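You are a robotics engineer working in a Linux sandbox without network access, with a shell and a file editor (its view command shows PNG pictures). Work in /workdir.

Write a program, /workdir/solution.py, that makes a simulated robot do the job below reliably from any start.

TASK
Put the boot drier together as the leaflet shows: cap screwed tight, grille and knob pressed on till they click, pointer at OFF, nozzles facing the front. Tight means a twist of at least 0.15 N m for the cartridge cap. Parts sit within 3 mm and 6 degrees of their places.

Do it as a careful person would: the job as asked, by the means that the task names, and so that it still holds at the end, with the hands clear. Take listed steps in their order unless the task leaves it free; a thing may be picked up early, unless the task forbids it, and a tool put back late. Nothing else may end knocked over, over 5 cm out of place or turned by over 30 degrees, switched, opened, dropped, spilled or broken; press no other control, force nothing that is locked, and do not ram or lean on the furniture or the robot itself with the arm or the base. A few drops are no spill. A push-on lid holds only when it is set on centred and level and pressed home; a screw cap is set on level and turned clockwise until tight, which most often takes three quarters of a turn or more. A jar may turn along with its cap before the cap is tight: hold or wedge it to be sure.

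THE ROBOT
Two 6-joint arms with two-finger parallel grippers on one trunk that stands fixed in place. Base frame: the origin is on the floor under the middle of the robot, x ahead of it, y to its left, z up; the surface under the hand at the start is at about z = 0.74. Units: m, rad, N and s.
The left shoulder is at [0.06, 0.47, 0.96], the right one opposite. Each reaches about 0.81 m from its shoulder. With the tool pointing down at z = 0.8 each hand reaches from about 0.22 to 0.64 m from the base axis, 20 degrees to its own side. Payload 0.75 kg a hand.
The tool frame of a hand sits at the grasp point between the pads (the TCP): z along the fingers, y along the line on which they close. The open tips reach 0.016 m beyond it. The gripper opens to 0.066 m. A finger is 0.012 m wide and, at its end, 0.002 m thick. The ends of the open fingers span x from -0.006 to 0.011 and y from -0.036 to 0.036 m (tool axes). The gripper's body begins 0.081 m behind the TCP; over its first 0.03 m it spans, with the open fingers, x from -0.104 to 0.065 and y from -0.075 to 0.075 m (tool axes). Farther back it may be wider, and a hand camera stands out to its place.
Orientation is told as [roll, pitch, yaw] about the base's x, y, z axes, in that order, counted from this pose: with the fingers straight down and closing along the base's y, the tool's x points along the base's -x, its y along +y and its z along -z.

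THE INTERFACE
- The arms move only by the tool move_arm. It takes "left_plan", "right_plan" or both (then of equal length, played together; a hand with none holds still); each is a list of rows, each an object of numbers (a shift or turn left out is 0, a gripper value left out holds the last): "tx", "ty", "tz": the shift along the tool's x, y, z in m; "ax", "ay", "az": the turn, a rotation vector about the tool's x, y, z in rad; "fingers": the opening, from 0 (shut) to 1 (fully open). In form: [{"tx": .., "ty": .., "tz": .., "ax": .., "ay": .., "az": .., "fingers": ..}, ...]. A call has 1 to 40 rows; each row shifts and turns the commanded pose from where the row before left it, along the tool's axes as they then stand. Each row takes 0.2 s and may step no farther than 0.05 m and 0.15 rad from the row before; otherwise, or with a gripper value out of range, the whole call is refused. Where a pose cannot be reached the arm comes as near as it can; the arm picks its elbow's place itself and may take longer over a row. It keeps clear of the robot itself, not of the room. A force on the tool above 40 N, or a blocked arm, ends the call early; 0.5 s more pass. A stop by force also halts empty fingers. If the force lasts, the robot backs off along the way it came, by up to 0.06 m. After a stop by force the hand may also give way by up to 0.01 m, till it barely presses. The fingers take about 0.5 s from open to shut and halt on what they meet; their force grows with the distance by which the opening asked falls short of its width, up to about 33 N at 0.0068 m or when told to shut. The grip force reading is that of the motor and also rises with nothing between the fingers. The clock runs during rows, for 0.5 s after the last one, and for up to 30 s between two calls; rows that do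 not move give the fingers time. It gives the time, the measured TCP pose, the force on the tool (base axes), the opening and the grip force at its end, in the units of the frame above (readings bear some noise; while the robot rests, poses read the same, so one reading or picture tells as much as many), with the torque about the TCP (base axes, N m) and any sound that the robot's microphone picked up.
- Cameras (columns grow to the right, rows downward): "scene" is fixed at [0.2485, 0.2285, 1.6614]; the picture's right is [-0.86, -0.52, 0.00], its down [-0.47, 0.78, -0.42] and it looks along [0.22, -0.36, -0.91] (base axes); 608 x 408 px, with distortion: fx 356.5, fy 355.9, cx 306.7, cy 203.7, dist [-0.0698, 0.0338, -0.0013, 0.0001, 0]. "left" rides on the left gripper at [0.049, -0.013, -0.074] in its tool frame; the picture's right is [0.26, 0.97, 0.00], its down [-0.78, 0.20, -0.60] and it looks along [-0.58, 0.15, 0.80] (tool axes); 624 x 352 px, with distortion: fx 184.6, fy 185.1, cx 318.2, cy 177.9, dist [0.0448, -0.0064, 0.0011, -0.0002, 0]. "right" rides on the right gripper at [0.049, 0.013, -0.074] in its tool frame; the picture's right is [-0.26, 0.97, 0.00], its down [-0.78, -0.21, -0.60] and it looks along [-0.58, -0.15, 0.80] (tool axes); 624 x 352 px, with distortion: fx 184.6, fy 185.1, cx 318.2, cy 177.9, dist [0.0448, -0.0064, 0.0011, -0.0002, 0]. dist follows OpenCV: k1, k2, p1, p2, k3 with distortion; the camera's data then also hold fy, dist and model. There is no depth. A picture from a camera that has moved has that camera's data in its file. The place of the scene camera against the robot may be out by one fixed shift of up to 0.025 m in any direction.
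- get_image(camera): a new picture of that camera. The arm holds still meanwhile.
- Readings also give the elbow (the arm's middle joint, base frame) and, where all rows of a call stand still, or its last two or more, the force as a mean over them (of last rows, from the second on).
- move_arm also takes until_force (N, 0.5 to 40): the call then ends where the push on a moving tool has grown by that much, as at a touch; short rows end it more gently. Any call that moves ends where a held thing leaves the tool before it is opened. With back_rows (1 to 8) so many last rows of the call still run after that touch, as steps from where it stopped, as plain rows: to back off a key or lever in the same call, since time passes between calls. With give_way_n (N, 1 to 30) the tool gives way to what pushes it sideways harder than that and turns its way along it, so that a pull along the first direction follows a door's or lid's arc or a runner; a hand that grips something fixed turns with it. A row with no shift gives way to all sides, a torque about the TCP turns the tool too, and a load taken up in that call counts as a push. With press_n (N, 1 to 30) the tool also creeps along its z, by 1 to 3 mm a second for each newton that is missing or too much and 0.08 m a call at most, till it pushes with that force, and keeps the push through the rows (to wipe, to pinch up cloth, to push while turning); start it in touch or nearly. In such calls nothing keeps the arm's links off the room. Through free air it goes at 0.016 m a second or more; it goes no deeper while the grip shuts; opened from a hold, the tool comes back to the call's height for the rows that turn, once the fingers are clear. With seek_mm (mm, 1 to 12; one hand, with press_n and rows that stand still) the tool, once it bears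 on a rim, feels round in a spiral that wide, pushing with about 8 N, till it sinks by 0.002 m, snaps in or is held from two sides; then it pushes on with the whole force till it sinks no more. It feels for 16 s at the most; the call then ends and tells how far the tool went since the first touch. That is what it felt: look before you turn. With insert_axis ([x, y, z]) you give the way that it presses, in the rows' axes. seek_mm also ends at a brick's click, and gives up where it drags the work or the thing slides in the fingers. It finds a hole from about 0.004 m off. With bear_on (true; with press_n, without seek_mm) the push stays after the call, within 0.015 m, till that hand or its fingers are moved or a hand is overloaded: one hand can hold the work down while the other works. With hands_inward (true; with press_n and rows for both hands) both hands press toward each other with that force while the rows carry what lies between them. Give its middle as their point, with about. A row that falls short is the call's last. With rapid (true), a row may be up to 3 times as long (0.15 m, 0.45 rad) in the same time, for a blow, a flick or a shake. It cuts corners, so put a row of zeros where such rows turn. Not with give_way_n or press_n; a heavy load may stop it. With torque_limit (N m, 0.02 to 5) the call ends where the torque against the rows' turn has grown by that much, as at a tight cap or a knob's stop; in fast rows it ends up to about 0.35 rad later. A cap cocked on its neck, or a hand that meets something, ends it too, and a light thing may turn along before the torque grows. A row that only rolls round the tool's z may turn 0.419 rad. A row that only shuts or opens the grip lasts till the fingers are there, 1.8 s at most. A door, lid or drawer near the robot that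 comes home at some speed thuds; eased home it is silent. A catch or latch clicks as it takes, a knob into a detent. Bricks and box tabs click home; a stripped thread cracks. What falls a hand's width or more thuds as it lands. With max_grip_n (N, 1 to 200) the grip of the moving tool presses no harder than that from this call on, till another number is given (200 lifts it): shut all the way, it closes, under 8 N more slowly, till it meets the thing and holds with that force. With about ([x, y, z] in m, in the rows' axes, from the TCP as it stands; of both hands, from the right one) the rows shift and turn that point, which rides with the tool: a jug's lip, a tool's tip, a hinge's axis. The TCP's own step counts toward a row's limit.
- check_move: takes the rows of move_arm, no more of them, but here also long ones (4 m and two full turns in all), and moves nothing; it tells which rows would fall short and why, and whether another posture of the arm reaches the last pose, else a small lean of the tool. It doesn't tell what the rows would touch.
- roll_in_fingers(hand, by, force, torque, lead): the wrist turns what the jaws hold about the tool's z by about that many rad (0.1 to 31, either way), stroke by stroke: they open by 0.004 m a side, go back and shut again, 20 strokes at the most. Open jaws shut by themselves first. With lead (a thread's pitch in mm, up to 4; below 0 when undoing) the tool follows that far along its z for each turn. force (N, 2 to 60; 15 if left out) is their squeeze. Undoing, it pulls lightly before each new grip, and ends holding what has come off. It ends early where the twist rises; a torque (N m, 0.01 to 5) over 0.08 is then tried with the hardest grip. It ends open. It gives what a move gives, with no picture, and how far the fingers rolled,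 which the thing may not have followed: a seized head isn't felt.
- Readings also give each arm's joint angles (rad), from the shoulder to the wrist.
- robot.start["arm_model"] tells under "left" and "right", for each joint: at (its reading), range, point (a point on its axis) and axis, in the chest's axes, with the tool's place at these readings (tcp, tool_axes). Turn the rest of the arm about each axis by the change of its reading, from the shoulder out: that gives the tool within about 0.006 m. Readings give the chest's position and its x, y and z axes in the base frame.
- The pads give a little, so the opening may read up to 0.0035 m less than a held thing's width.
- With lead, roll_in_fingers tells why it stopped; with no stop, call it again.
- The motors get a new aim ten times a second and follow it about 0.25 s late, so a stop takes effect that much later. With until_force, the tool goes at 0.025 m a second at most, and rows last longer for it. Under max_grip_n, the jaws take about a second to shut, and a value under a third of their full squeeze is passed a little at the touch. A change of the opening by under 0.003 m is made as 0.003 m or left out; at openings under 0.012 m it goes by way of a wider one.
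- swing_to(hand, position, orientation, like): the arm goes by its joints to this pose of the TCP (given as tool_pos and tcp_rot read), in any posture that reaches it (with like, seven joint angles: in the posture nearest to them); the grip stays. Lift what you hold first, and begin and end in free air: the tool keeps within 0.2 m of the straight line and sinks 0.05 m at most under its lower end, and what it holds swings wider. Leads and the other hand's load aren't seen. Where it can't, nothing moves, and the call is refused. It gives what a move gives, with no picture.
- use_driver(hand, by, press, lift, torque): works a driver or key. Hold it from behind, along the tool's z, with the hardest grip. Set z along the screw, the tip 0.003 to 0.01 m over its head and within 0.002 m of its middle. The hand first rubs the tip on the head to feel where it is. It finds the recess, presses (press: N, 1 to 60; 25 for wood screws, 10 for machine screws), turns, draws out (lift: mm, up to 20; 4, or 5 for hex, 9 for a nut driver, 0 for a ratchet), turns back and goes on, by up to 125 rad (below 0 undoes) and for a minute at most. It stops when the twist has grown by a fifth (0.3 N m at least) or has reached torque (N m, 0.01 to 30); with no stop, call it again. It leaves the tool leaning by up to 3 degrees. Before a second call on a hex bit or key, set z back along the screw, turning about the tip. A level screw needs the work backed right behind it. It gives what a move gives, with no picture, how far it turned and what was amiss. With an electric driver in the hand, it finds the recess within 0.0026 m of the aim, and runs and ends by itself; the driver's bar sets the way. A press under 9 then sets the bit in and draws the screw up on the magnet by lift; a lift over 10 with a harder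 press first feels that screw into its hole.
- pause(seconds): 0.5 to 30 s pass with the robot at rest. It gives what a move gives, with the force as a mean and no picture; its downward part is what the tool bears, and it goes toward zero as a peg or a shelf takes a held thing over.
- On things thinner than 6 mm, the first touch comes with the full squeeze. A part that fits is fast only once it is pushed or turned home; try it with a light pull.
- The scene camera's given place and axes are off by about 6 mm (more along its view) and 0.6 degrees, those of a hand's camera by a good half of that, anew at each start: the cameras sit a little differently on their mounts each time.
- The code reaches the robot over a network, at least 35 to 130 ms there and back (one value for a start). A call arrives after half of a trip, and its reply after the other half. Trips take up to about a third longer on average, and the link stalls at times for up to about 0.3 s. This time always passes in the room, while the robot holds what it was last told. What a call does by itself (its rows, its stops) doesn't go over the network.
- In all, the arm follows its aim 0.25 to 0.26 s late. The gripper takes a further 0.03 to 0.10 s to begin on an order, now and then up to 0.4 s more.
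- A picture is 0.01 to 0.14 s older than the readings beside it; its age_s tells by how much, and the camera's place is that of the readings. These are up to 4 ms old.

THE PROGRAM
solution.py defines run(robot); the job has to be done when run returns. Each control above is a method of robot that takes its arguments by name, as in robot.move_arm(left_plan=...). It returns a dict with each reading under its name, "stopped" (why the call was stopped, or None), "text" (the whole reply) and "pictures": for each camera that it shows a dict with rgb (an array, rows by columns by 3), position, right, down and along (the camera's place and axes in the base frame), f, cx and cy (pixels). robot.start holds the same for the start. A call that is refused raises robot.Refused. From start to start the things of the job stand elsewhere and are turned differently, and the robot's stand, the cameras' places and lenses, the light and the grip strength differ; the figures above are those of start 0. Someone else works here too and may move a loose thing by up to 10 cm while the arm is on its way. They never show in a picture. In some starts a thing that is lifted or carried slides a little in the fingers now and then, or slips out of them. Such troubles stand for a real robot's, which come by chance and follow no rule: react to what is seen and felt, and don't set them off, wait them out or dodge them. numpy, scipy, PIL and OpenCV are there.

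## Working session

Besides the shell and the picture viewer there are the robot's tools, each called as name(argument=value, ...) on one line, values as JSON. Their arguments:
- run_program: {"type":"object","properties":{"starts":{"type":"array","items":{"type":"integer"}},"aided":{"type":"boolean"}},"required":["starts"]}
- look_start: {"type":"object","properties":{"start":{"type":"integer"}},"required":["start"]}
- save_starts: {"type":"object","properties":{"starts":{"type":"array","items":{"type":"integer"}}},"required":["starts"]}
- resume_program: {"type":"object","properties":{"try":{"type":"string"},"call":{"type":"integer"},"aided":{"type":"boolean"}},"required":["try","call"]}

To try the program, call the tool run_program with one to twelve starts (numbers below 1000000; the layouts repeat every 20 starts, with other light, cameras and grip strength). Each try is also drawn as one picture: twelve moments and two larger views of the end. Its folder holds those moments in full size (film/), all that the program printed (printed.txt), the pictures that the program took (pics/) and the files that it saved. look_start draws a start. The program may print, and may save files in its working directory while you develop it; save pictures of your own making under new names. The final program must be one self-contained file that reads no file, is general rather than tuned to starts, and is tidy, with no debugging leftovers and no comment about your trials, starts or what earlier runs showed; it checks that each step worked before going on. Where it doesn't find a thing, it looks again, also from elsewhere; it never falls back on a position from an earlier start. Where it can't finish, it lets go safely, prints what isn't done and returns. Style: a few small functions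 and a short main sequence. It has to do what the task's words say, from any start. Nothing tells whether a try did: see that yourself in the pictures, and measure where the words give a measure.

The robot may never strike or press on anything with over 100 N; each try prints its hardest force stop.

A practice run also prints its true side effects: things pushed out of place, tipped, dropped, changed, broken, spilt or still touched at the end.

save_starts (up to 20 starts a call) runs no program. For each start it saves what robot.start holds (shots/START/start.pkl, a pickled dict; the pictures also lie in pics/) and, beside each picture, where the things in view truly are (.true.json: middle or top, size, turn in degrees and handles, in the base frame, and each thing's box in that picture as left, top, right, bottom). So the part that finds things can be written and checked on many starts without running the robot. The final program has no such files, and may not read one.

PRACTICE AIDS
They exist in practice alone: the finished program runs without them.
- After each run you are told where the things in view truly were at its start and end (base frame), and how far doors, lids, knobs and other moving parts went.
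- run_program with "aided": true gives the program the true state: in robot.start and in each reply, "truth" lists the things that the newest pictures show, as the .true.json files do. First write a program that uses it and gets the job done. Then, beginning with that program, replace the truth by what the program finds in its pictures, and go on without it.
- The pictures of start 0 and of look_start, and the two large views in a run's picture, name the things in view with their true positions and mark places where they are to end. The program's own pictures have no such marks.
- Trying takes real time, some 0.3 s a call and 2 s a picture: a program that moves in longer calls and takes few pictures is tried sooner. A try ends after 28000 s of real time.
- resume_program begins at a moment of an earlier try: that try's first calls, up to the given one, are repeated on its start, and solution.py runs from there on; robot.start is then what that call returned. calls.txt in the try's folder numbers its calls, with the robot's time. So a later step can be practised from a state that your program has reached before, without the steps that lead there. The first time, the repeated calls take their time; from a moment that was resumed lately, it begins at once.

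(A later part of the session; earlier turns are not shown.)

```bash
cd /workdir && cat src/a_geo.py src/b_shapes.py src/c_view.py src/d_kin.py
```

```text
"""Puts the boot drier together as its leaflet shows.

All places are in the drier's own frame as it stands at the start: x to its right, y to its
back, z up from the bench. Each arm is calibrated against the drier with its hand camera, and
every part is located by fitting a shape to the edges in that camera's pictures.
"""
import itertools

import cv2
import numpy as np
from scipy.optimize import least_squares
from scipy.spatial.transform import Rotation

MM = 0.001
DEG = np.pi / 180
UP = np.array([0.0, 0.0, 1.0])


class Trouble(Exception):
    """A step did not work out."""


# ---------------------------------------------------------------- poses

def rot(axis, angle):
    """Rotation matrix about axis 0, 1 or 2."""
    i, j = (axis + 1) % 3, (axis + 2) % 3
    R = np.eye(3)
    R[i, i] = R[j, j] = np.cos(angle)
    R[j, i] = np.sin(angle)
    R[i, j] = -R[j, i]
    return R


def pose(p=(0, 0, 0), R=np.eye(3)):
    T = np.eye(4)
    T[:3, :3], T[:3, 3] = R, p
    return T


def flat(x, y, yaw=0.0, z=0.0):
    return pose((x, y, z), rot(2, yaw))


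def inv(T):
    return pose(-T[:3, :3].T @ T[:3, 3], T[:3, :3].T)


def apply(T, points):
    return np.asarray(points) @ T[:3, :3].T + T[:3, 3]


def twist(x):
    """Pose from a shift and a rotation vector."""
    return pose(x[:3], Rotation.from_rotvec(x[3:]).as_matrix())


def untwist(T):
    return np.r_[T[:3, 3], Rotation.from_matrix(T[:3, :3]).as_rotvec()]


def raised(T, height):
    return pose(UP * height) @ T


def yaw_of(T):
    return np.arctan2(T[1, 0], T[0, 0])


def lattice(*axes):
    return np.stack(np.meshgrid(*axes, indexing="ij"), -1).reshape(-1, len(axes))


def span(reach, step):
    n = int(round(reach / step))
    return np.arange(-n, n + 1) * step


def norm(v):
    return np.linalg.norm(v, axis=-1)


# ---------------------------------------------------------------- shapes (drawn in mm)

NEVER, OUTLINE, RIDGE, VALLEY = range(4)  # when an edge shows in a picture
TOP = 60 * MM  # height of the drier's deck


def oblong(w, d, z, r=0, at=(0, 0)):
    """Ring of points round a rectangle with corners of radius r."""
    points = []
    for k, (sx, sy) in enumerate([(1, 1), (-1, 1), (-1, -1), (1, -1)]):
        for a in (k + np.linspace(0, 1, 4 if r else 1)) * np.pi / 2:
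            points.append((at[0] + sx * (w / 2 - r) + r * np.cos(a),
                           at[1] + sy * (d / 2 - r) + r * np.sin(a), z))
    return np.array(points)


def circle(r, z, at=(0, 0), n=24):
    a = np.arange(n) * 2 * np.pi / n
    return np.c_[at[0] + r * np.cos(a), at[1] + r * np.sin(a), np.full(n, z)]


def slanted(w, r, back, front):
    """Oblong ring whose back and front sides lie at the given (y, z)."""
    along = np.subtract(back, front)
    ring = oblong(w, norm(along), 0, r)
    return np.c_[ring[:, 0], np.add(back, front) / 2 + ring[:, 1:2] * along / norm(along)]


def skin(rings, kinds, closed=True):
    """Edges and triangles of the surface through the rings; kinds tells how each ring shows."""
    here = np.array(rings, float) * MM
    nxt = np.roll(here, -1, 1)
    face = np.cross(nxt[1:] - here[:-1], here[1:] - nxt[:-1])
    face /= norm(face)[..., None] + 1e-15
    m, n = here.shape[:2]
    edges, triangles = [], []
    for i, j in itertools.product(range(m), range(n)):
        edges.append((here[i, j], nxt[i, j], face[max(i - 1, 0), j], face[min(i, m - 2), j], kinds[i]))
        if i < m - 1:
            a, b = face[i, j - 1], face[i, j]
            kind = OUTLINE if a @ b > 0.6 else VALLEY if a @ (nxt[i, j] - here[i, j]) > 0 else RIDGE
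            edges.append((here[i, j], here[i + 1, j], a, b, kind))
            triangles += [(here[i, j], nxt[i, j], nxt[i + 1, j]), (here[i, j], nxt[i + 1, j], here[i + 1, j])]
    if closed:
        triangles += [(r[0], r[j], r[j + 1]) for r in (here[0], here[-1]) for j in range(1, n - 1)]
    return edges, triangles


def mark(points, closed=True):
    """A line that shows on a surface."""
    p = np.array(points, float) * MM
    return [(p[j], p[(j + 1) % len(p)], UP, UP, RIDGE) for j in range(len(p) - (not closed))], []


class Shape:
    def __init__(self, *pieces):
        edges = [e for piece in pieces for e in piece[0] if e[4] != NEVER]
        self.a, self.b, self.face_a, self.face_b, self.kind = map(np.array, zip(*edges))
        self.triangles = np.array([t for piece in pieces for t in piece[1]]).reshape(-1, 3, 3)

    def piece(self, T):
        """The shape at T, as a piece of a larger one."""
        turn = T[:3, :3].T
        edges = zip(apply(T, self.a), apply(T, self.b), self.face_a @ turn, self.face_b @ turn, self.kind)
        return list(edges), list(apply(T, self.triangles))

    def samples(self, count):
        """Points spread evenly over the surface."""
        a, b, c = self.triangles.transpose(1, 0, 2)
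        area, steps = np.cumsum(norm(np.cross(b - a, c - a))), np.arange(count)
        k = np.searchsorted(area, (steps + 0.5) / count * area[-1])
        u, v = np.sqrt((steps * 0.618 + 0.3) % 1)[:, None], ((steps * 0.414 + 0.2) % 1)[:, None]
        return (1 - u) * a[k] + u * (v * b[k] + (1 - v) * c[k])


def pit(w, d, depth, at, floor=VALLEY):
    return skin([oblong(w, d, 60, at=at), oblong(w, d, 60 - depth, at=at)], [RIDGE, floor], False)


def brace_ring(x):
    inner, outer = (44, 29.9), (53.7, 39.6)
    return skin([oblong(*outer, 0, 4, (x, 0)), oblong(*outer, 13.5, 4, (x, 0)),
                 oblong(*inner, 13.5, 0.1, (x, 0)), oblong(*inner, 0, 0.1, (x, 0))], [RIDGE] * 4, False)


def finger_marks(opening):
    """The fingers' sharp edges, in the tool frame."""
    def on(side, x, z, thick=0.0):
        return x, side * (opening / MM / 2 + 0.24 + 0.0963 * (16 - z) + thick), z
    lines = [[(-26.05, -50), (-2.5, 16.65), (7.01, 16.65)], [(-17.85, -55), (1.23, -1.29), (9.0, -40)],
             [(7.01, 16.65, 3.08), (16.83, -30, 17.33)]]
    return Shape(*[mark([on(s, *p) for p in line], False) for s in (1, -1) for line in lines])


def finger_hulls(opening):
    """Triangles round both fingers with a little margin, in the tool frame."""
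    cuts = [(18, -3.7, 8, -0.8, 4), (-30, -20, 18, 3.7, 23), (-42, -24, 29, 4.8, 33), (-68, -29, 35, 7, 40)]
    half = opening / MM / 2
    return Shape(*[skin([oblong(x1 - x0, y1 - y0, z, at=((x0 + x1) / 2, s * (half + (y0 + y1) / 2)))
                         for z, x0, x1, y0, y1 in cuts], [RIDGE] * 4) for s in (1, -1)]).triangles


NECK, SHAFT = (-97, -40), (97, -43.3)
BASE = Shape(
    skin([oblong(270, 160, 5, 12), oblong(270, 160, 60, 12)], [NEVER, RIDGE], False),
    pit(51.3, 37.2, 26, (80, 40.1), NEVER), pit(51.3, 37.2, 26, (-80, 40.1), NEVER),
    pit(57.2, 43.2, 9.5, (0, 40.1)), pit(101.8, 51.8, 6.2, (0, -40)),
    skin([circle(16, 60, NECK), circle(16, 69.8, NECK), circle(13, 69.8, NECK)], [NEVER, RIDGE, RIDGE], False),
    skin([circle(2.9, 60, SHAFT, 12), circle(2.9, 70, SHAFT, 12)], [NEVER, RIDGE]))
FILTER = Shape(skin([oblong(55.8, 42, 0), oblong(55.8, 42, 16.3)], [RIDGE, RIDGE]),
               skin([oblong(50.6, 35.8, 16.3), oblong(50.6, 35.8, 19.9)], [NEVER, RIDGE]))
GRILLE = Shape(skin([oblong(65.2, 51.1, 0, 3.2), oblong(65.2, 51.1, 15, 3.2)], [RIDGE, RIDGE]),
               *[mark(oblong(3.3, 33.9, 15, at=(7.02 * k, 0))) for k in range(-3, 4)])
CARTRIDGE = Shape(skin([circle(12.45, 0), circle(12.45, 49.6)], [RIDGE, RIDGE]))
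CAP = Shape(skin([circle(20.9, 0), circle(20.9, 26.9)], [RIDGE, RIDGE]))
CATCHER = Shape(skin([oblong(100, 49.8, 0, 3.4), oblong(100, 49.8, 17.3, 3.4), oblong(94.9, 44.7, 17.3, 2),
                      oblong(94.9, 44.7, 3, 2)], [RIDGE, RIDGE, RIDGE, VALLEY]))
KNOB = Shape(skin([circle(r, z, n=36) for r, z in ((16.85, 0), (16.85, 3.3), (14.7, 3.8), (15, 19.2))],
                  [RIDGE, OUTLINE, NEVER, RIDGE]), mark([(3.9, -0.3, 21), (0, 14.8, 21), (-3.9, -0.3, 21)]),
             skin([oblong(2.2, 1.6, z, at=(0, 15.5)) for z in (3.5, 19.6)], [NEVER, RIDGE]))
DUCT = Shape(skin([oblong(49.9, 35.8, 0, 3.2), oblong(49.9, 35.8, 125.2, 3.2)], [RIDGE, RIDGE]),
             skin([oblong(41.6, 27.5, 125.2), oblong(41.6, 27.5, 159.2), oblong(36.6, 22.7, 159.2)],
                  [VALLEY, RIDGE, RIDGE]))
BRACE = Shape(brace_ring(80), brace_ring(-80), skin([oblong(110, 21.5, 0), oblong(110, 21.5, 13.5)], [RIDGE, RIDGE]))
NOZZLE = Shape(skin([oblong(49.5, 34.8, 0, 2), oblong(49.5, 34.8, 22, 2)], [RIDGE, NEVER]),
               skin([slanted(49.5, 7, (17.4, 22), (-17.4, 22)), slanted(47.1, 7, (16.2, 36), (-17.3, 28)),
                     slanted(45.3, 7, (10.5, 50), (-17, 34)), slanted(43.8, 7, (1, 61.2), (-18.5, 40)),
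                     slanted(42.1, 7, (-15.2, 69.3), (-22.6, 47.1))], [NEVER] + [OUTLINE] * 3 + [RIDGE]),
               mark(slanted(37.7, 5.5, (-15.6, 66.8), (-22.1, 49.7))))
SLOPE = np.array([[1, 0, 0], [0, np.sin(20 * DEG), np.cos(20 * DEG)]])  # the leaflet leans back
LEAFLET = Shape(mark([(-211, 0), (211, 0), (211, 304), (-211, 304)] @ SLOPE),
                *[mark([(x, 8), (x, 276)] @ SLOPE, False) for x in (-100.5, 0, 100.5)],
                *[mark([(-201, s), (201, s)] @ SLOPE, False) for s in (101, 190, 276)])

# ---------------------------------------------------------------- seeing

NO_TRIANGLES = np.zeros((0, 3, 3))
GREY, GREEN, ORANGE = range(3)


def hidden(eye, points, triangles):
    """Which points lie behind any of the triangles, seen from the eye."""
    rays = points - eye
    a, b, c = (triangles[:, k] - eye for k in range(3))
    volume = np.einsum("ij,ij->i", a, np.cross(b, c))
    u, v, w = (rays @ (np.cross(p, q) * np.sign(volume)[:, None]).T for p, q in ((a, b), (b, c), (c, a)))
    total = u + v + w
    within = np.minimum(np.minimum(u, v), w) > 1e-5 * total
    return (within & (np.abs(volume) < total * (1 - 1.2 * MM / norm(rays))[:, None])).any(1)


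def trust(contrast):
    return np.clip((contrast - 0.04) / 0.2, 0, 1)


class View:
    """A hand camera's picture, with the camera's pose and what the fingers hide."""

    def __init__(self, picture, camera, fingers=NO_TRIANGLES, wood=(0, 0)):
        self.picture, self.camera, self.fingers, self.wood = picture, camera, fingers, wood
        self.rgb = np.asarray(picture["rgb"], np.float32)
        self.image = cv2.GaussianBlur(np.sqrt(self.rgb + 8), (0, 0), 0.6)
        self.size = np.array(self.rgb.shape[1::-1])
        self.focal = np.array([picture["f"], picture.get("fy", picture["f"])])
        self.centre = np.array([picture["cx"], picture["cy"]])
        self.distortion = np.array(picture.get("dist", np.zeros(5)), float)
        self.maps = {}

    def pixels(self, points):
        p = apply(inv(self.camera), points)
        xy = p[..., :2] / np.maximum(p[..., 2:], 1e-4)
        x, y = xy[..., 0], xy[..., 1]
        k1, k2, p1, p2, k3 = self.distortion
        r2 = np.minimum(x * x + y * y, 4.5)
        gain = 1 + r2 * (k1 + r2 * (k2 + r2 * k3))
        return np.stack([x * gain + 2 * p1 * x * y + p2 * (r2 + 2 * x * x),
                         y * gain + 2 * p2 * x * y + p1 * (r2 + 2 * y * y)], -1) * self.focal + self.centre

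    def sees(self, points, screens=NO_TRIANGLES):
        """Which points are in the picture and behind neither a finger nor a screen."""
        uv = self.pixels(points)
        seen = (uv > 3).all(-1) & (uv < self.size - 4).all(-1)
        screens = np.concatenate([screens, apply(self.camera, self.fingers)])
        seen[seen] = ~hidden(self.camera[:3, 3], points[seen], screens)
        return seen

    def lookup(self, image, points, layer=None):
        """The image's values where the points fall; its border stands for all outside."""
        uv = np.clip(np.rint(self.pixels(points)), 0, self.size - 1).astype(int)
        return image[uv[..., 1], uv[..., 0]] if layer is None else image[layer, uv[..., 1], uv[..., 0]]

    def shows(self, triangles):
        """Map that is 1 where the picture shows any of the triangles (given in the camera's frame)."""
        w, h = self.size // 4
        uv = (lattice(np.arange(h), np.arange(w))[:, None, ::-1] + 0.5) * 4
        lens = np.array([[self.focal[0], 0, self.centre[0]], [0, self.focal[1], self.centre[1]], [0, 0, 1]])
        rays = np.c_[cv2.undistortPoints(uv, lens, self.distortion)[:, 0], np.ones(w * h)]
        covered = hidden(np.zeros(3), rays, triangles).reshape(h, w).astype(np.float32)
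        return cv2.resize(covered, tuple(map(int, self.size)), interpolation=cv2.INTER_NEAREST)

    def clear(self):
        """Map that is 1 where the picture shows the room, and 0 on the fingers and its border."""
        if "clear" not in self.maps:
            self.maps["clear"] = np.pad(1 - self.shows(self.fingers)[1:-1, 1:-1], 1)
        return self.maps["clear"]

    def hue(self):
        """Maps of red against green and of green against blue, counted from the bench's wood."""
        return -np.diff(np.log(self.image), axis=2) * 2 - self.wood

    def colour_maps(self):
        """How much each pixel looks grey, green and orange, from -1 to 1."""
        if "colours" not in self.maps:
            a, b = self.hue().transpose(2, 0, 1)
            likeness = [np.minimum(-b - 0.11, 0.1 - a) / 0.06, np.minimum(-a - 0.3, b + 0.05) / 0.1, (a - 0.22) / 0.08]
            self.maps["colours"] = (np.clip(likeness, -1, 1) * self.clear()).astype(np.float32).transpose(1, 2, 0)
        return self.maps["colours"]

    def edge_maps(self, blur):
        """For eight directions, how much each pixel looks like an edge that runs that way."""
        if blur not in self.maps:
            gx, gy = (cv2.Sobel(self.image, cv2.CV_32F, k, 1 - k) / 8 for k in (1, 0))
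            xx, xy, yy = (gx * gx).mean(2), (gx * gy).mean(2), (gy * gy).mean(2)
            strength, angle = trust(np.sqrt(xx + yy)) * self.clear(), np.arctan2(2 * xy, xx - yy) / 2
            layers = [(strength * np.cos(angle - k * np.pi / 8) ** 8).astype(np.float32) for k in range(8)]
            self.maps[blur] = self.clear() * np.array(
                [cv2.GaussianBlur(m, (0, 0), blur) - cv2.GaussianBlur(m, (0, 0), 10) for m in layers])
        return self.maps[blur]

    def edge_points(self, shape, T, screens=NO_TRIANGLES, step=2.5, cull=True):
        """Points on the shape's edges that show, in its own frame, and their normals in the picture."""
        to_eye = apply(inv(T), self.camera[:3, 3]) - (shape.a + shape.b) / 2
        one, other = ((face * to_eye).sum(1) > 0 for face in (shape.face_a, shape.face_b))
        shows = np.where(shape.kind == VALLEY, one & other, (shape.kind == RIDGE) | (one != other))
        a, along = shape.a[shows], (shape.b - shape.a)[shows]
        count = np.minimum(norm(self.pixels(apply(T, a + along)) - self.pixels(apply(T, a))), 400) / step
        ends = np.r_[0, np.cumsum(count)]
        marks = np.arange(0.5, ends[-1])
        k = np.searchsorted(ends, marks) - 1
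        points, along = a[k] + along[k] * ((marks - ends[k]) / count[k])[:, None], along[k]
        placed, own = apply(T, points), apply(T, shape.triangles)
        keep = (self.sees(placed, np.concatenate([screens, own])) if cull
                else ~hidden(self.camera[:3, 3], placed, own))
        points, along = points[keep], along[keep]
        tangent = self.pixels(apply(T, points + 1e-3 * along)) - self.pixels(apply(T, points))
        return points, tangent[:, ::-1] * [-1, 1] / (norm(tangent)[:, None] + 1e-12)

    def edges_near(self, uv, normal, reach):
        """Distance along each normal to the likeliest edge within reach, and that edge's weight."""
        s = np.arange(-reach - 1, reach + 1.01, 0.5)
        profile = 0
        for aside in (-1.2, 0, 1.2):
            at = uv[:, None] + normal[:, None] * s[:, None] + aside * (normal[:, None, ::-1] * [1, -1])
            profile += cv2.remap(self.image, at.astype(np.float32), None, cv2.INTER_CUBIC,
                                 borderMode=cv2.BORDER_REPLICATE) / 3
        slope = np.sqrt(((profile[:, 2:] - profile[:, :-2]) ** 2).mean(2))
        left, mid, right, s = slope[:, :-2], slope[:, 1:-1], slope[:, 2:], s[2:-2]
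        merit = ((mid >= left) & (mid > right)) * np.sqrt(mid) * np.exp(-0.5 * (s / (0.7 * reach)) ** 2)
        best, found = (np.arange(len(uv)), merit.argmax(1)), merit.max(1) > 0
        nudge = 0.25 * (left - right)[best] / np.minimum((left - 2 * mid + right)[best], -1e-9)
        return (s[best[1]] + nudge) * found, trust(mid[best]) * found


class Fit:
    """A shape's pose fitted to a view, from a first guess.

    slack is how far the pose may plausibly lie from the expected one: three shifts and three
    turns along the axes of the frame pivot (given in the shape's frame).
    """

    def __init__(self, view, shape, guess, slack, screens=NO_TRIANGLES, reaches=(4, 3, 2, 2),
                 pivot=np.eye(4), expected=None):
        home = (guess if expected is None else expected) @ pivot
        frame, prior = guess @ pivot, 1 / np.square(slack)
        self.pose, self.score, self.count, self.weight = guess, 0.0, 0, np.zeros((6, 6))
        for reach in reaches:
            points, normal = view.edge_points(shape, frame @ inv(pivot), screens)
            if len(points) < 12:
                return
            points = apply(inv(pivot), points)
            uv = view.pixels(apply(frame, points))
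            distance, weight = view.edges_near(uv, normal, reach)
            moved = [view.pixels(apply(frame @ twist(x), points)) for x in np.eye(6) * 1e-5]
            slopes = ((moved - uv) * normal).sum(2).T / 1e-5
            off, step = untwist(inv(home) @ frame), np.zeros(6)
            for _ in range(5):
                w = weight / (1 + ((distance - slopes @ step) / (0.3 * reach)) ** 2) ** 2
                information = slopes.T @ (w[:, None] * slopes)
                step = np.linalg.solve(information + np.diag(prior), slopes.T @ (w * distance) - prior * off)
            frame = frame @ twist(step)
        self.pose, self.count, self.weight = frame @ inv(pivot), len(points), information
        self.score = float((weight * np.exp(-0.5 * ((distance - slopes @ step) / 0.6) ** 2)).mean())


def likely_poses(views, shape, guesses, shifts, screens=NO_TRIANGLES, keep=4, blur=1.5, cull=True):
    """The guesses, each shifted in every given way, that best match the pictures' edges."""
    ranked = []
    for T in guesses:
        merit = np.zeros(len(shifts))
        for view in views:
            points, normal = view.edge_points(shape, T, screens, 4, cull)
            way = np.rint(np.arctan2(normal[:, 1], normal[:, 0]) * 8 / np.pi).astype(int) % 8
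            merit += view.lookup(view.edge_maps(blur), apply(T, points) + shifts[:, None], way).sum(1)
        for _ in range(2):
            shift = shifts[merit.argmax()]
            ranked.append((merit.max(), pose(shift) @ T))
            merit[norm(shifts - shift) < 3.5 * MM] = -np.inf
    return [T for _, T in sorted(ranked, key=lambda r: -r[0])[:keep]]


def best_fit(view, shape, guesses, slack, screens=NO_TRIANGLES, **options):
    fits = [Fit(view, shape, T, slack, screens, **options) for T in guesses]
    return max(fits, key=lambda fit: fit.score * fit.count ** 0.5)


# ---------------------------------------------------------------- an arm's joints

LIMITS = np.array([[-3.05, -1.81, 0.04, -3.05, 0.0, -3.05], [3.05, 1.22, 3.1, 3.05, 2.19, 3.05]])
UPPER, CRANK, FORE, HAND = 0.30584, 0.1958, 0.3, 0.1998  # link lengths; the upper arm is cranked
FLANGE = rot(1, np.pi / 2)


def forward(q):
    """Pose of the tool in the shoulder's frame."""
    fore = rot(2, q[0]) @ rot(1, q[1] + q[2] - np.pi / 2)
    R = fore @ rot(0, q[3]) @ rot(1, q[4]) @ rot(0, q[5]) @ FLANGE
    return pose(elbow_at(q) + FORE * fore[:, 0] + HAND * R[:, 2], R)


def elbow_at(q):
    return UPPER * (rot(2, q[0]) @ rot(1, q[1] + CRANK))[:, 2]


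def inverse(T):
    """Joint angles for a tool pose in the shoulder's frame; the arm is straight if it is too far."""
    wrist = T[:3, 3] - HAND * T[:3, 2]
    bend = np.arccos(np.clip((wrist @ wrist - UPPER ** 2 - FORE ** 2) / (2 * UPPER * FORE), -1, 1))
    waist = np.arctan2(wrist[1], wrist[0])
    upper = np.arctan2(norm(wrist[:2]), wrist[2]) - np.arctan2(FORE * np.sin(bend), UPPER + FORE * np.cos(bend))
    R = (rot(2, waist) @ rot(1, upper + bend - np.pi / 2)).T @ T[:3, :3] @ FLANGE.T
    return np.array([waist, upper - CRANK, bend + CRANK, np.arctan2(R[1, 0], -R[2, 0]),
                     np.arccos(np.clip(R[0, 0], -1, 1)), np.arctan2(R[0, 1], R[0, 2])])


def rows_through(poses):
    """Rows for move_arm that lead from the first of the poses through the others."""
    return [dict(zip(("tx", "ty", "tz", "ax", "ay", "az"), untwist(inv(a) @ b).tolist()))
            for a, b in zip(poses, poses[1:])]


def between(qa, qb, step, turn):
    """Joint angles on the way from qa to qb, the tool moving about step and turn at most each time."""
    poses = [forward(q) for q in np.linspace(qa, qb, 5)]
    moves = np.array([untwist(inv(a) @ b) for a, b in zip(poses, poses[1:])])
    count = 4 * max(norm(moves[:, :3]).max() / step, norm(moves[:, 3:]).max() / turn)
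    return list(np.linspace(qa, qb, int(count) + 2)[1:])
```

```bash
cd /workdir && cat src/e_arm.py src/f_parts.py
```

```text
# ---------------------------------------------------------------- an arm

BENCH = 0.74
WIDE = 66 * MM  # the jaws' full opening
DOWN = np.diag([-1.0, 1.0, -1.0])
PLAY = np.array([5, 31, 13, 5, 6.5, 6]) * 1e-3  # how far each joint's aim can move before friction yields


def camera_pose(picture):
    axes = np.array([picture["right"], picture["down"], picture["along"]]).T
    return pose(picture["position"], Rotation.from_matrix(axes).as_matrix())


class Arm:
    """One arm: its calibration, its hand camera, and moves that make up for the joints' friction."""

    def __init__(self, robot, hand):
        start = robot.start
        self.robot, self.hand, self.side = robot, hand, 1 if hand == "left" else -1
        self.shoulder = pose(np.add(start["arm_model"][hand]["point"][1], start["chest position"]))
        self.part, self.held, self.width, self.heard, self.wood = None, None, 0.0, "", np.zeros(2)
        self.note(start)
        self.aim, self.lead, self.way = self.q, np.zeros(6), np.zeros(6)
        self.mount, self.offsets, self.tweak = raised(self.shoulder, -BENCH), np.zeros(6), np.eye(4)
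        self.eye = inv(self.shoulder @ forward(self.q)) @ camera_pose(start["pictures"][hand])
        self.locate_eye(start["pictures"][hand])

    def note(self, reply):
        R = Rotation.from_euler("xyz", reply[self.hand + "_tcp_rot"]).as_matrix() @ DOWN
        self.q = inverse(inv(self.shoulder) @ pose(reply[self.hand + "_tool_pos"], R))
        self.opening, self.reply = reply[self.hand + "_opening"], reply
        self.heard += str(reply.get("heard", ""))

    def tool(self, q=None):
        return self.mount @ forward((self.q if q is None else q) + self.offsets) @ self.tweak

    def joints(self, T):
        return inverse(inv(self.mount) @ T @ inv(self.tweak)) - self.offsets

    def picture(self):
        return self.robot.get_image(camera=self.hand)["pictures"][self.hand]

    def view(self, picture, q=None):
        return View(picture, self.tool(q) @ self.eye, apply(inv(self.eye), finger_hulls(self.opening)), self.wood)

    def look(self):
        return self.view(self.picture())

    def locate_eye(self, picture):
        """Finds where the camera really sits on the hand, from the fingers in its picture."""
        view, marks, told = View(picture, np.eye(4)), finger_marks(self.opening), inv(self.eye)
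        guesses = likely_poses([view], marks, [told], lattice(*[span(9 * MM, 0.9 * MM)] * 3), blur=1.0)
        fit = best_fit(view, marks, guesses, [4 * MM] * 3 + [0.3 * DEG] * 3, expected=told, pivot=self.eye)
        if fit.score > 0.6:
            self.eye = inv(fit.pose)

    def calibrate(self, sightings):
        """Fits the arm's errors to sightings of the drier: (joint angles, camera pose, weight)."""
        spread = np.array([0.04] * 6 + [1, 1, 0.006, 0.008, 0.008, 1] + [0.0015] * 3 + [0.004] * 3)
        level = flat(*self.mount[:2, 3], yaw_of(self.mount), self.shoulder[2, 3] - BENCH)
        noise = np.diag([0.4 * MM] * 3 + [0.0015] * 3) ** 2
        roots = [np.linalg.cholesky(np.linalg.inv(np.linalg.inv(w + np.eye(6)) + noise)).T for _, _, w in sightings]

        def misfit(x):
            self.offsets, self.mount, self.tweak = x[:6], level @ twist(x[6:12]), twist(x[12:])
            return np.concatenate([x / spread] + [root @ untwist(self.tool(q) @ self.eye @ inv(camera))
                                                  for (q, camera, _), root in zip(sightings, roots)])
        misfit(least_squares(misfit, np.zeros(18), loss="soft_l1", f_scale=2, x_scale=spread.clip(0, 0.05)).x)

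    def send(self, rows, **options):
        """Plays the rows; tells why they were stopped, if they were."""
        for k in range(0, len(rows), 40):
            self.note(self.robot.move_arm(**{self.hand + "_plan": rows[k:k + 40]}, **options))
            if self.reply["stopped"] or "out of reach" in self.reply["text"]:
                return self.reply["stopped"] or "out of reach"

    def follow(self, path, step=35 * MM, **options):
        """Goes through the joint angles of the path, each joint's aim leading by its play."""
        aims, q, lag, way = [self.aim], self.q, self.aim - self.q, self.way
        for goal in path:
            moves = np.abs(goal - q) > 0.8e-3
            way = np.where(moves, np.sign(goal - q), way)
            lag = np.where(moves, self.lead + way * PLAY / 2, lag)
            if np.abs(q + lag - aims[-1]).max() > 3e-3:
                aims += between(aims[-1], q + lag, 35 * MM, 0.12)
            before, q = q, np.where(moves, goal, q)
            aims += between(aims[-1], q + lag, step, min(0.12, 6 * step))
        stopped = self.send(rows_through([forward(aim) for aim in aims + aims[-1:]]), **options)
        self.way = way
        if stopped or np.abs(aims[-1] - self.q - lag).max() > 0.08:
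            self.lost_aim()
            return stopped
        self.aim, stuck = aims[-1], np.abs(self.q - before) < 0.8e-3
        self.lead = np.where(moves, self.aim - self.q - way * PLAY * np.where(stuck, 0.35, 0.5), self.lead)

    def lost_aim(self):
        """After the robot has changed the aim by itself: take it to lie where it mostly does."""
        self.lead = np.zeros(6)
        self.aim = self.q + self.way * PLAY / 2

    def line(self, T, step=8 * MM, **options):
        """Moves the tool straight to T."""
        here = self.tool()
        x = untwist(inv(here) @ T)
        parts = int(norm(x[:3]) / max(step, 8 * MM)) + 1
        return self.follow([self.joints(here @ twist(x * (k + 1) / parts)) for k in range(parts)], step, **options)

    def miss(self, T, point=np.zeros(3)):
        """How far a point that rides with the tool is from where it would be with the tool at T."""
        return apply(self.tool(), point) - apply(T, point)

    def settle(self, T, back, within, point=np.zeros(3)):
        """Comes to T; while it misses by more than within (sideways, up), it comes again from back."""
        stopped = self.line(T, 5 * MM)
        for _ in range(4):
            miss = self.miss(T, point)
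            LOG('    settle', miss * 1000)  #D
            if stopped or norm(miss[:2]) < within[0] and abs(miss[2]) < within[1]:
                break
            stopped = self.follow([self.joints(back), self.joints(T)], 6 * MM)
        return stopped

    def push(self, force, rows=3, **options):
        """Lets the robot press straight down with that force."""
        self.send([{"tz": 0.0}] * rows, press_n=force, insert_axis=(-self.tool()[2, :3]).tolist(), **options)
        self.lost_aim()

    def jaws(self, opening):
        self.send([{"fingers": float(np.clip(opening / WIDE, 0, 1))}, {"tz": 0.0}])

# ---------------------------------------------------------------- the parts and their places (mm)

ROUND = 24  # turns at which a round part is tried


class Part:
    """A part: its looks, its place on the drier, how it can be held, and where it is now.

    place is x, y and the height of its foot; it meets its neighbour depth above that. It looks
    the same at so many turns. A grip is: the direction in which the jaws close (degrees from the
    part's y), the width there, the fingertips' height, how far they may be to the side, and how
    far off the part's middle they close.
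    """

    def __init__(self, name, shape, colour, size, place, depth, turns, grips, fastening=None):
        self.name, self.shape, self.colour, self.turns, self.grips = name, shape, colour, turns, grips
        self.size, self.place, self.depth = np.array(size) * MM, pose(np.array(place) * MM), depth * MM
        self.fastening, self.pose, self.lost_at, self.fitted, self.failed = fastening, None, None, False, []
        steps = [np.linspace(-s / 2, s / 2, int(s / 0.02) + 2) for s in self.size]
        self.corners = lattice(*steps) + UP * self.size[2] / 2

    def lose(self):
        self.pose, self.lost_at, self.fitted = None, self.pose[:3, 3], False


def all_round(width, height):
    return [(angle, width, height, 0, 0) for angle in range(0, 180, 360 // ROUND)]


def parts_in_order():
    ducts = [Part("air duct", DUCT, GREY, (50, 36, 159), (x, 40.1, 34), 26, 2,
                  [(0, 27.5, 140, 0, 0), (90, 41.6, 140, 0, 0), (0, 36, 110, 0, 0), (90, 50, 110, 0, 0)])
             for x in (-80, 80)]
    nozzles = [Part("shoe nozzle", NOZZLE, ORANGE, (50, 44, 69), (x, 40.1, 172), 21, 1, [(90, 49.5, 12, 0, 0)])
               for x in (-80, 80)]
    return [
        Part("filter", FILTER, GREY, (56, 42, 20), (0, 40.1, 50.5), 9.5, 2, [(0, 42, 14, 12, 0), (90, 56, 14, 10, 0)]),
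        Part("grille", GRILLE, GREY, (65, 51, 15), (0, 40.1, 60), 10.5, 2, [(0, 51, 8, 15, 0)], "click"),
        Part("cartridge", CARTRIDGE, GREEN, (25, 25, 50), (*NECK, 30), 40, ROUND, all_round(25, 44)),
        Part("cap", CAP, GREEN, (42, 42, 27), (*NECK, 60.5), 9.5, ROUND, all_round(42, 17), "screw"),
        Part("drip catcher", CATCHER, GREY, (100, 50, 18), (0, -40, 53.5), 6.5, 2, [(0, 50, 13, 25, 0)]),
        Part("knob", KNOB, ORANGE, (32, 32, 20), (*SHAFT, 61), 9, 1, all_round(30, 10), "click"),
        *ducts,
        Part("brace", BRACE, GREY, (214, 40, 14), (0, 40.1, 159), 34, 2,
             [(0, 21.5, 7, 30, 0), (90, 5, 7, 0, 104.4), (90, 5, 7, 0, -104.4)]),
        *nozzles]


def block(T, size, foot=(0, 0, 0)):
    """A box of that size, standing on the point foot of the frame T."""
    return inv(T @ pose(np.add(foot, UP * size[2] / 2))), np.divide(size, 2)


class Scene:
    """Where everything is believed to be."""

    def __init__(self):
        self.drier, self.leaflet, self.stand = np.eye(4), flat(0, 0.13), flat(0, -0.2)
        self.parts = parts_in_order()

    def others(self, *without):
        return [part for part in self.parts if part.pose is not None and part not in without]

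    def blocks(self, *without):
        """Boxes to keep clear of. Beside the work area, unknown things are allowed for."""
        here, leaning = np.eye(4), pose(R=rot(0, -20 * DEG))
        boxes = [block(here, (3, 3, 1), (0, 0, -1)), block(self.stand, (3, 1, 0.07), (0, -0.5, 0)),
                 block(here, (2, 3, 0.03), (-1.33, 0, 0)), block(here, (2, 3, 0.13), (-1.40, 0, 0)),
                 block(here, (2, 3, 0.025), (1.35, 0, 0)), block(here, (3, 1, 0.5), (0, 0.86, 0)),
                 block(flat(0.72, 0.25) @ leaning, (1, 0.1, 0.305), (0, 0.05, 0)),
                 block(self.leaflet @ leaning, (0.42, 0.1, 0.305), (0, 0.05, 0)),
                 block(self.drier, (0.27, 0.16, TOP)),
                 block(self.drier, (0.028, 0.028, 0.07), np.r_[NECK, 0] * MM),
                 block(self.drier, (0.006, 0.006, 0.07), np.r_[SHAFT, 0] * MM)]
        boxes += [block(part.pose, part.size) for part in self.others(*without)]
        for part in self.parts:
            if part.lost_at is not None:
                boxes.append(block(flat(*part.lost_at[:2]), part.size + [0.22, 0.22, 0]))
        return tuple(map(np.array, zip(*boxes)))

    def assembly(self):
        """The shape of the drier with all that is on it so far."""
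        return Shape(BASE.piece(np.eye(4)), *[part.shape.piece(part.place) for part in self.parts if part.fitted])

    def elbow_room(self, places, *without):
        """How far each place on the bench is from the drier, the leaflet and the other parts."""
        boxes = [block(self.drier, (0.27, 0.16, 1)), block(self.leaflet, (0.42, 0.3, 1), (0, 0.15, 0)),
                 block(self.stand, (3, 1, 1), (0, -0.5, 0))]
        boxes += [block(part.pose, part.size) for part in self.others(*without)]
        return np.min([norm(np.maximum(np.abs(apply(frame, places)) - half, 0)) for frame, half in boxes], 0)

    def screens(self, *without, fitted=True):
        """Triangles that may hide things from a camera; with or without the drier and what is on it."""
        return np.concatenate([apply(self.drier, DECK) if fitted else NO_TRIANGLES] + [
            apply(part.pose, part.shape.triangles) for part in self.others(*without) if fitted or not part.fitted])

    def move_drier(self, T):
        self.drier = T
        for part in self.parts:
            part.pose = T @ part.place if part.fitted else part.pose


DECK = Shape(skin([oblong(268, 158, 0, 12), oblong(268, 158, 59, 12)], [RIDGE] * 2)).triangles
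```

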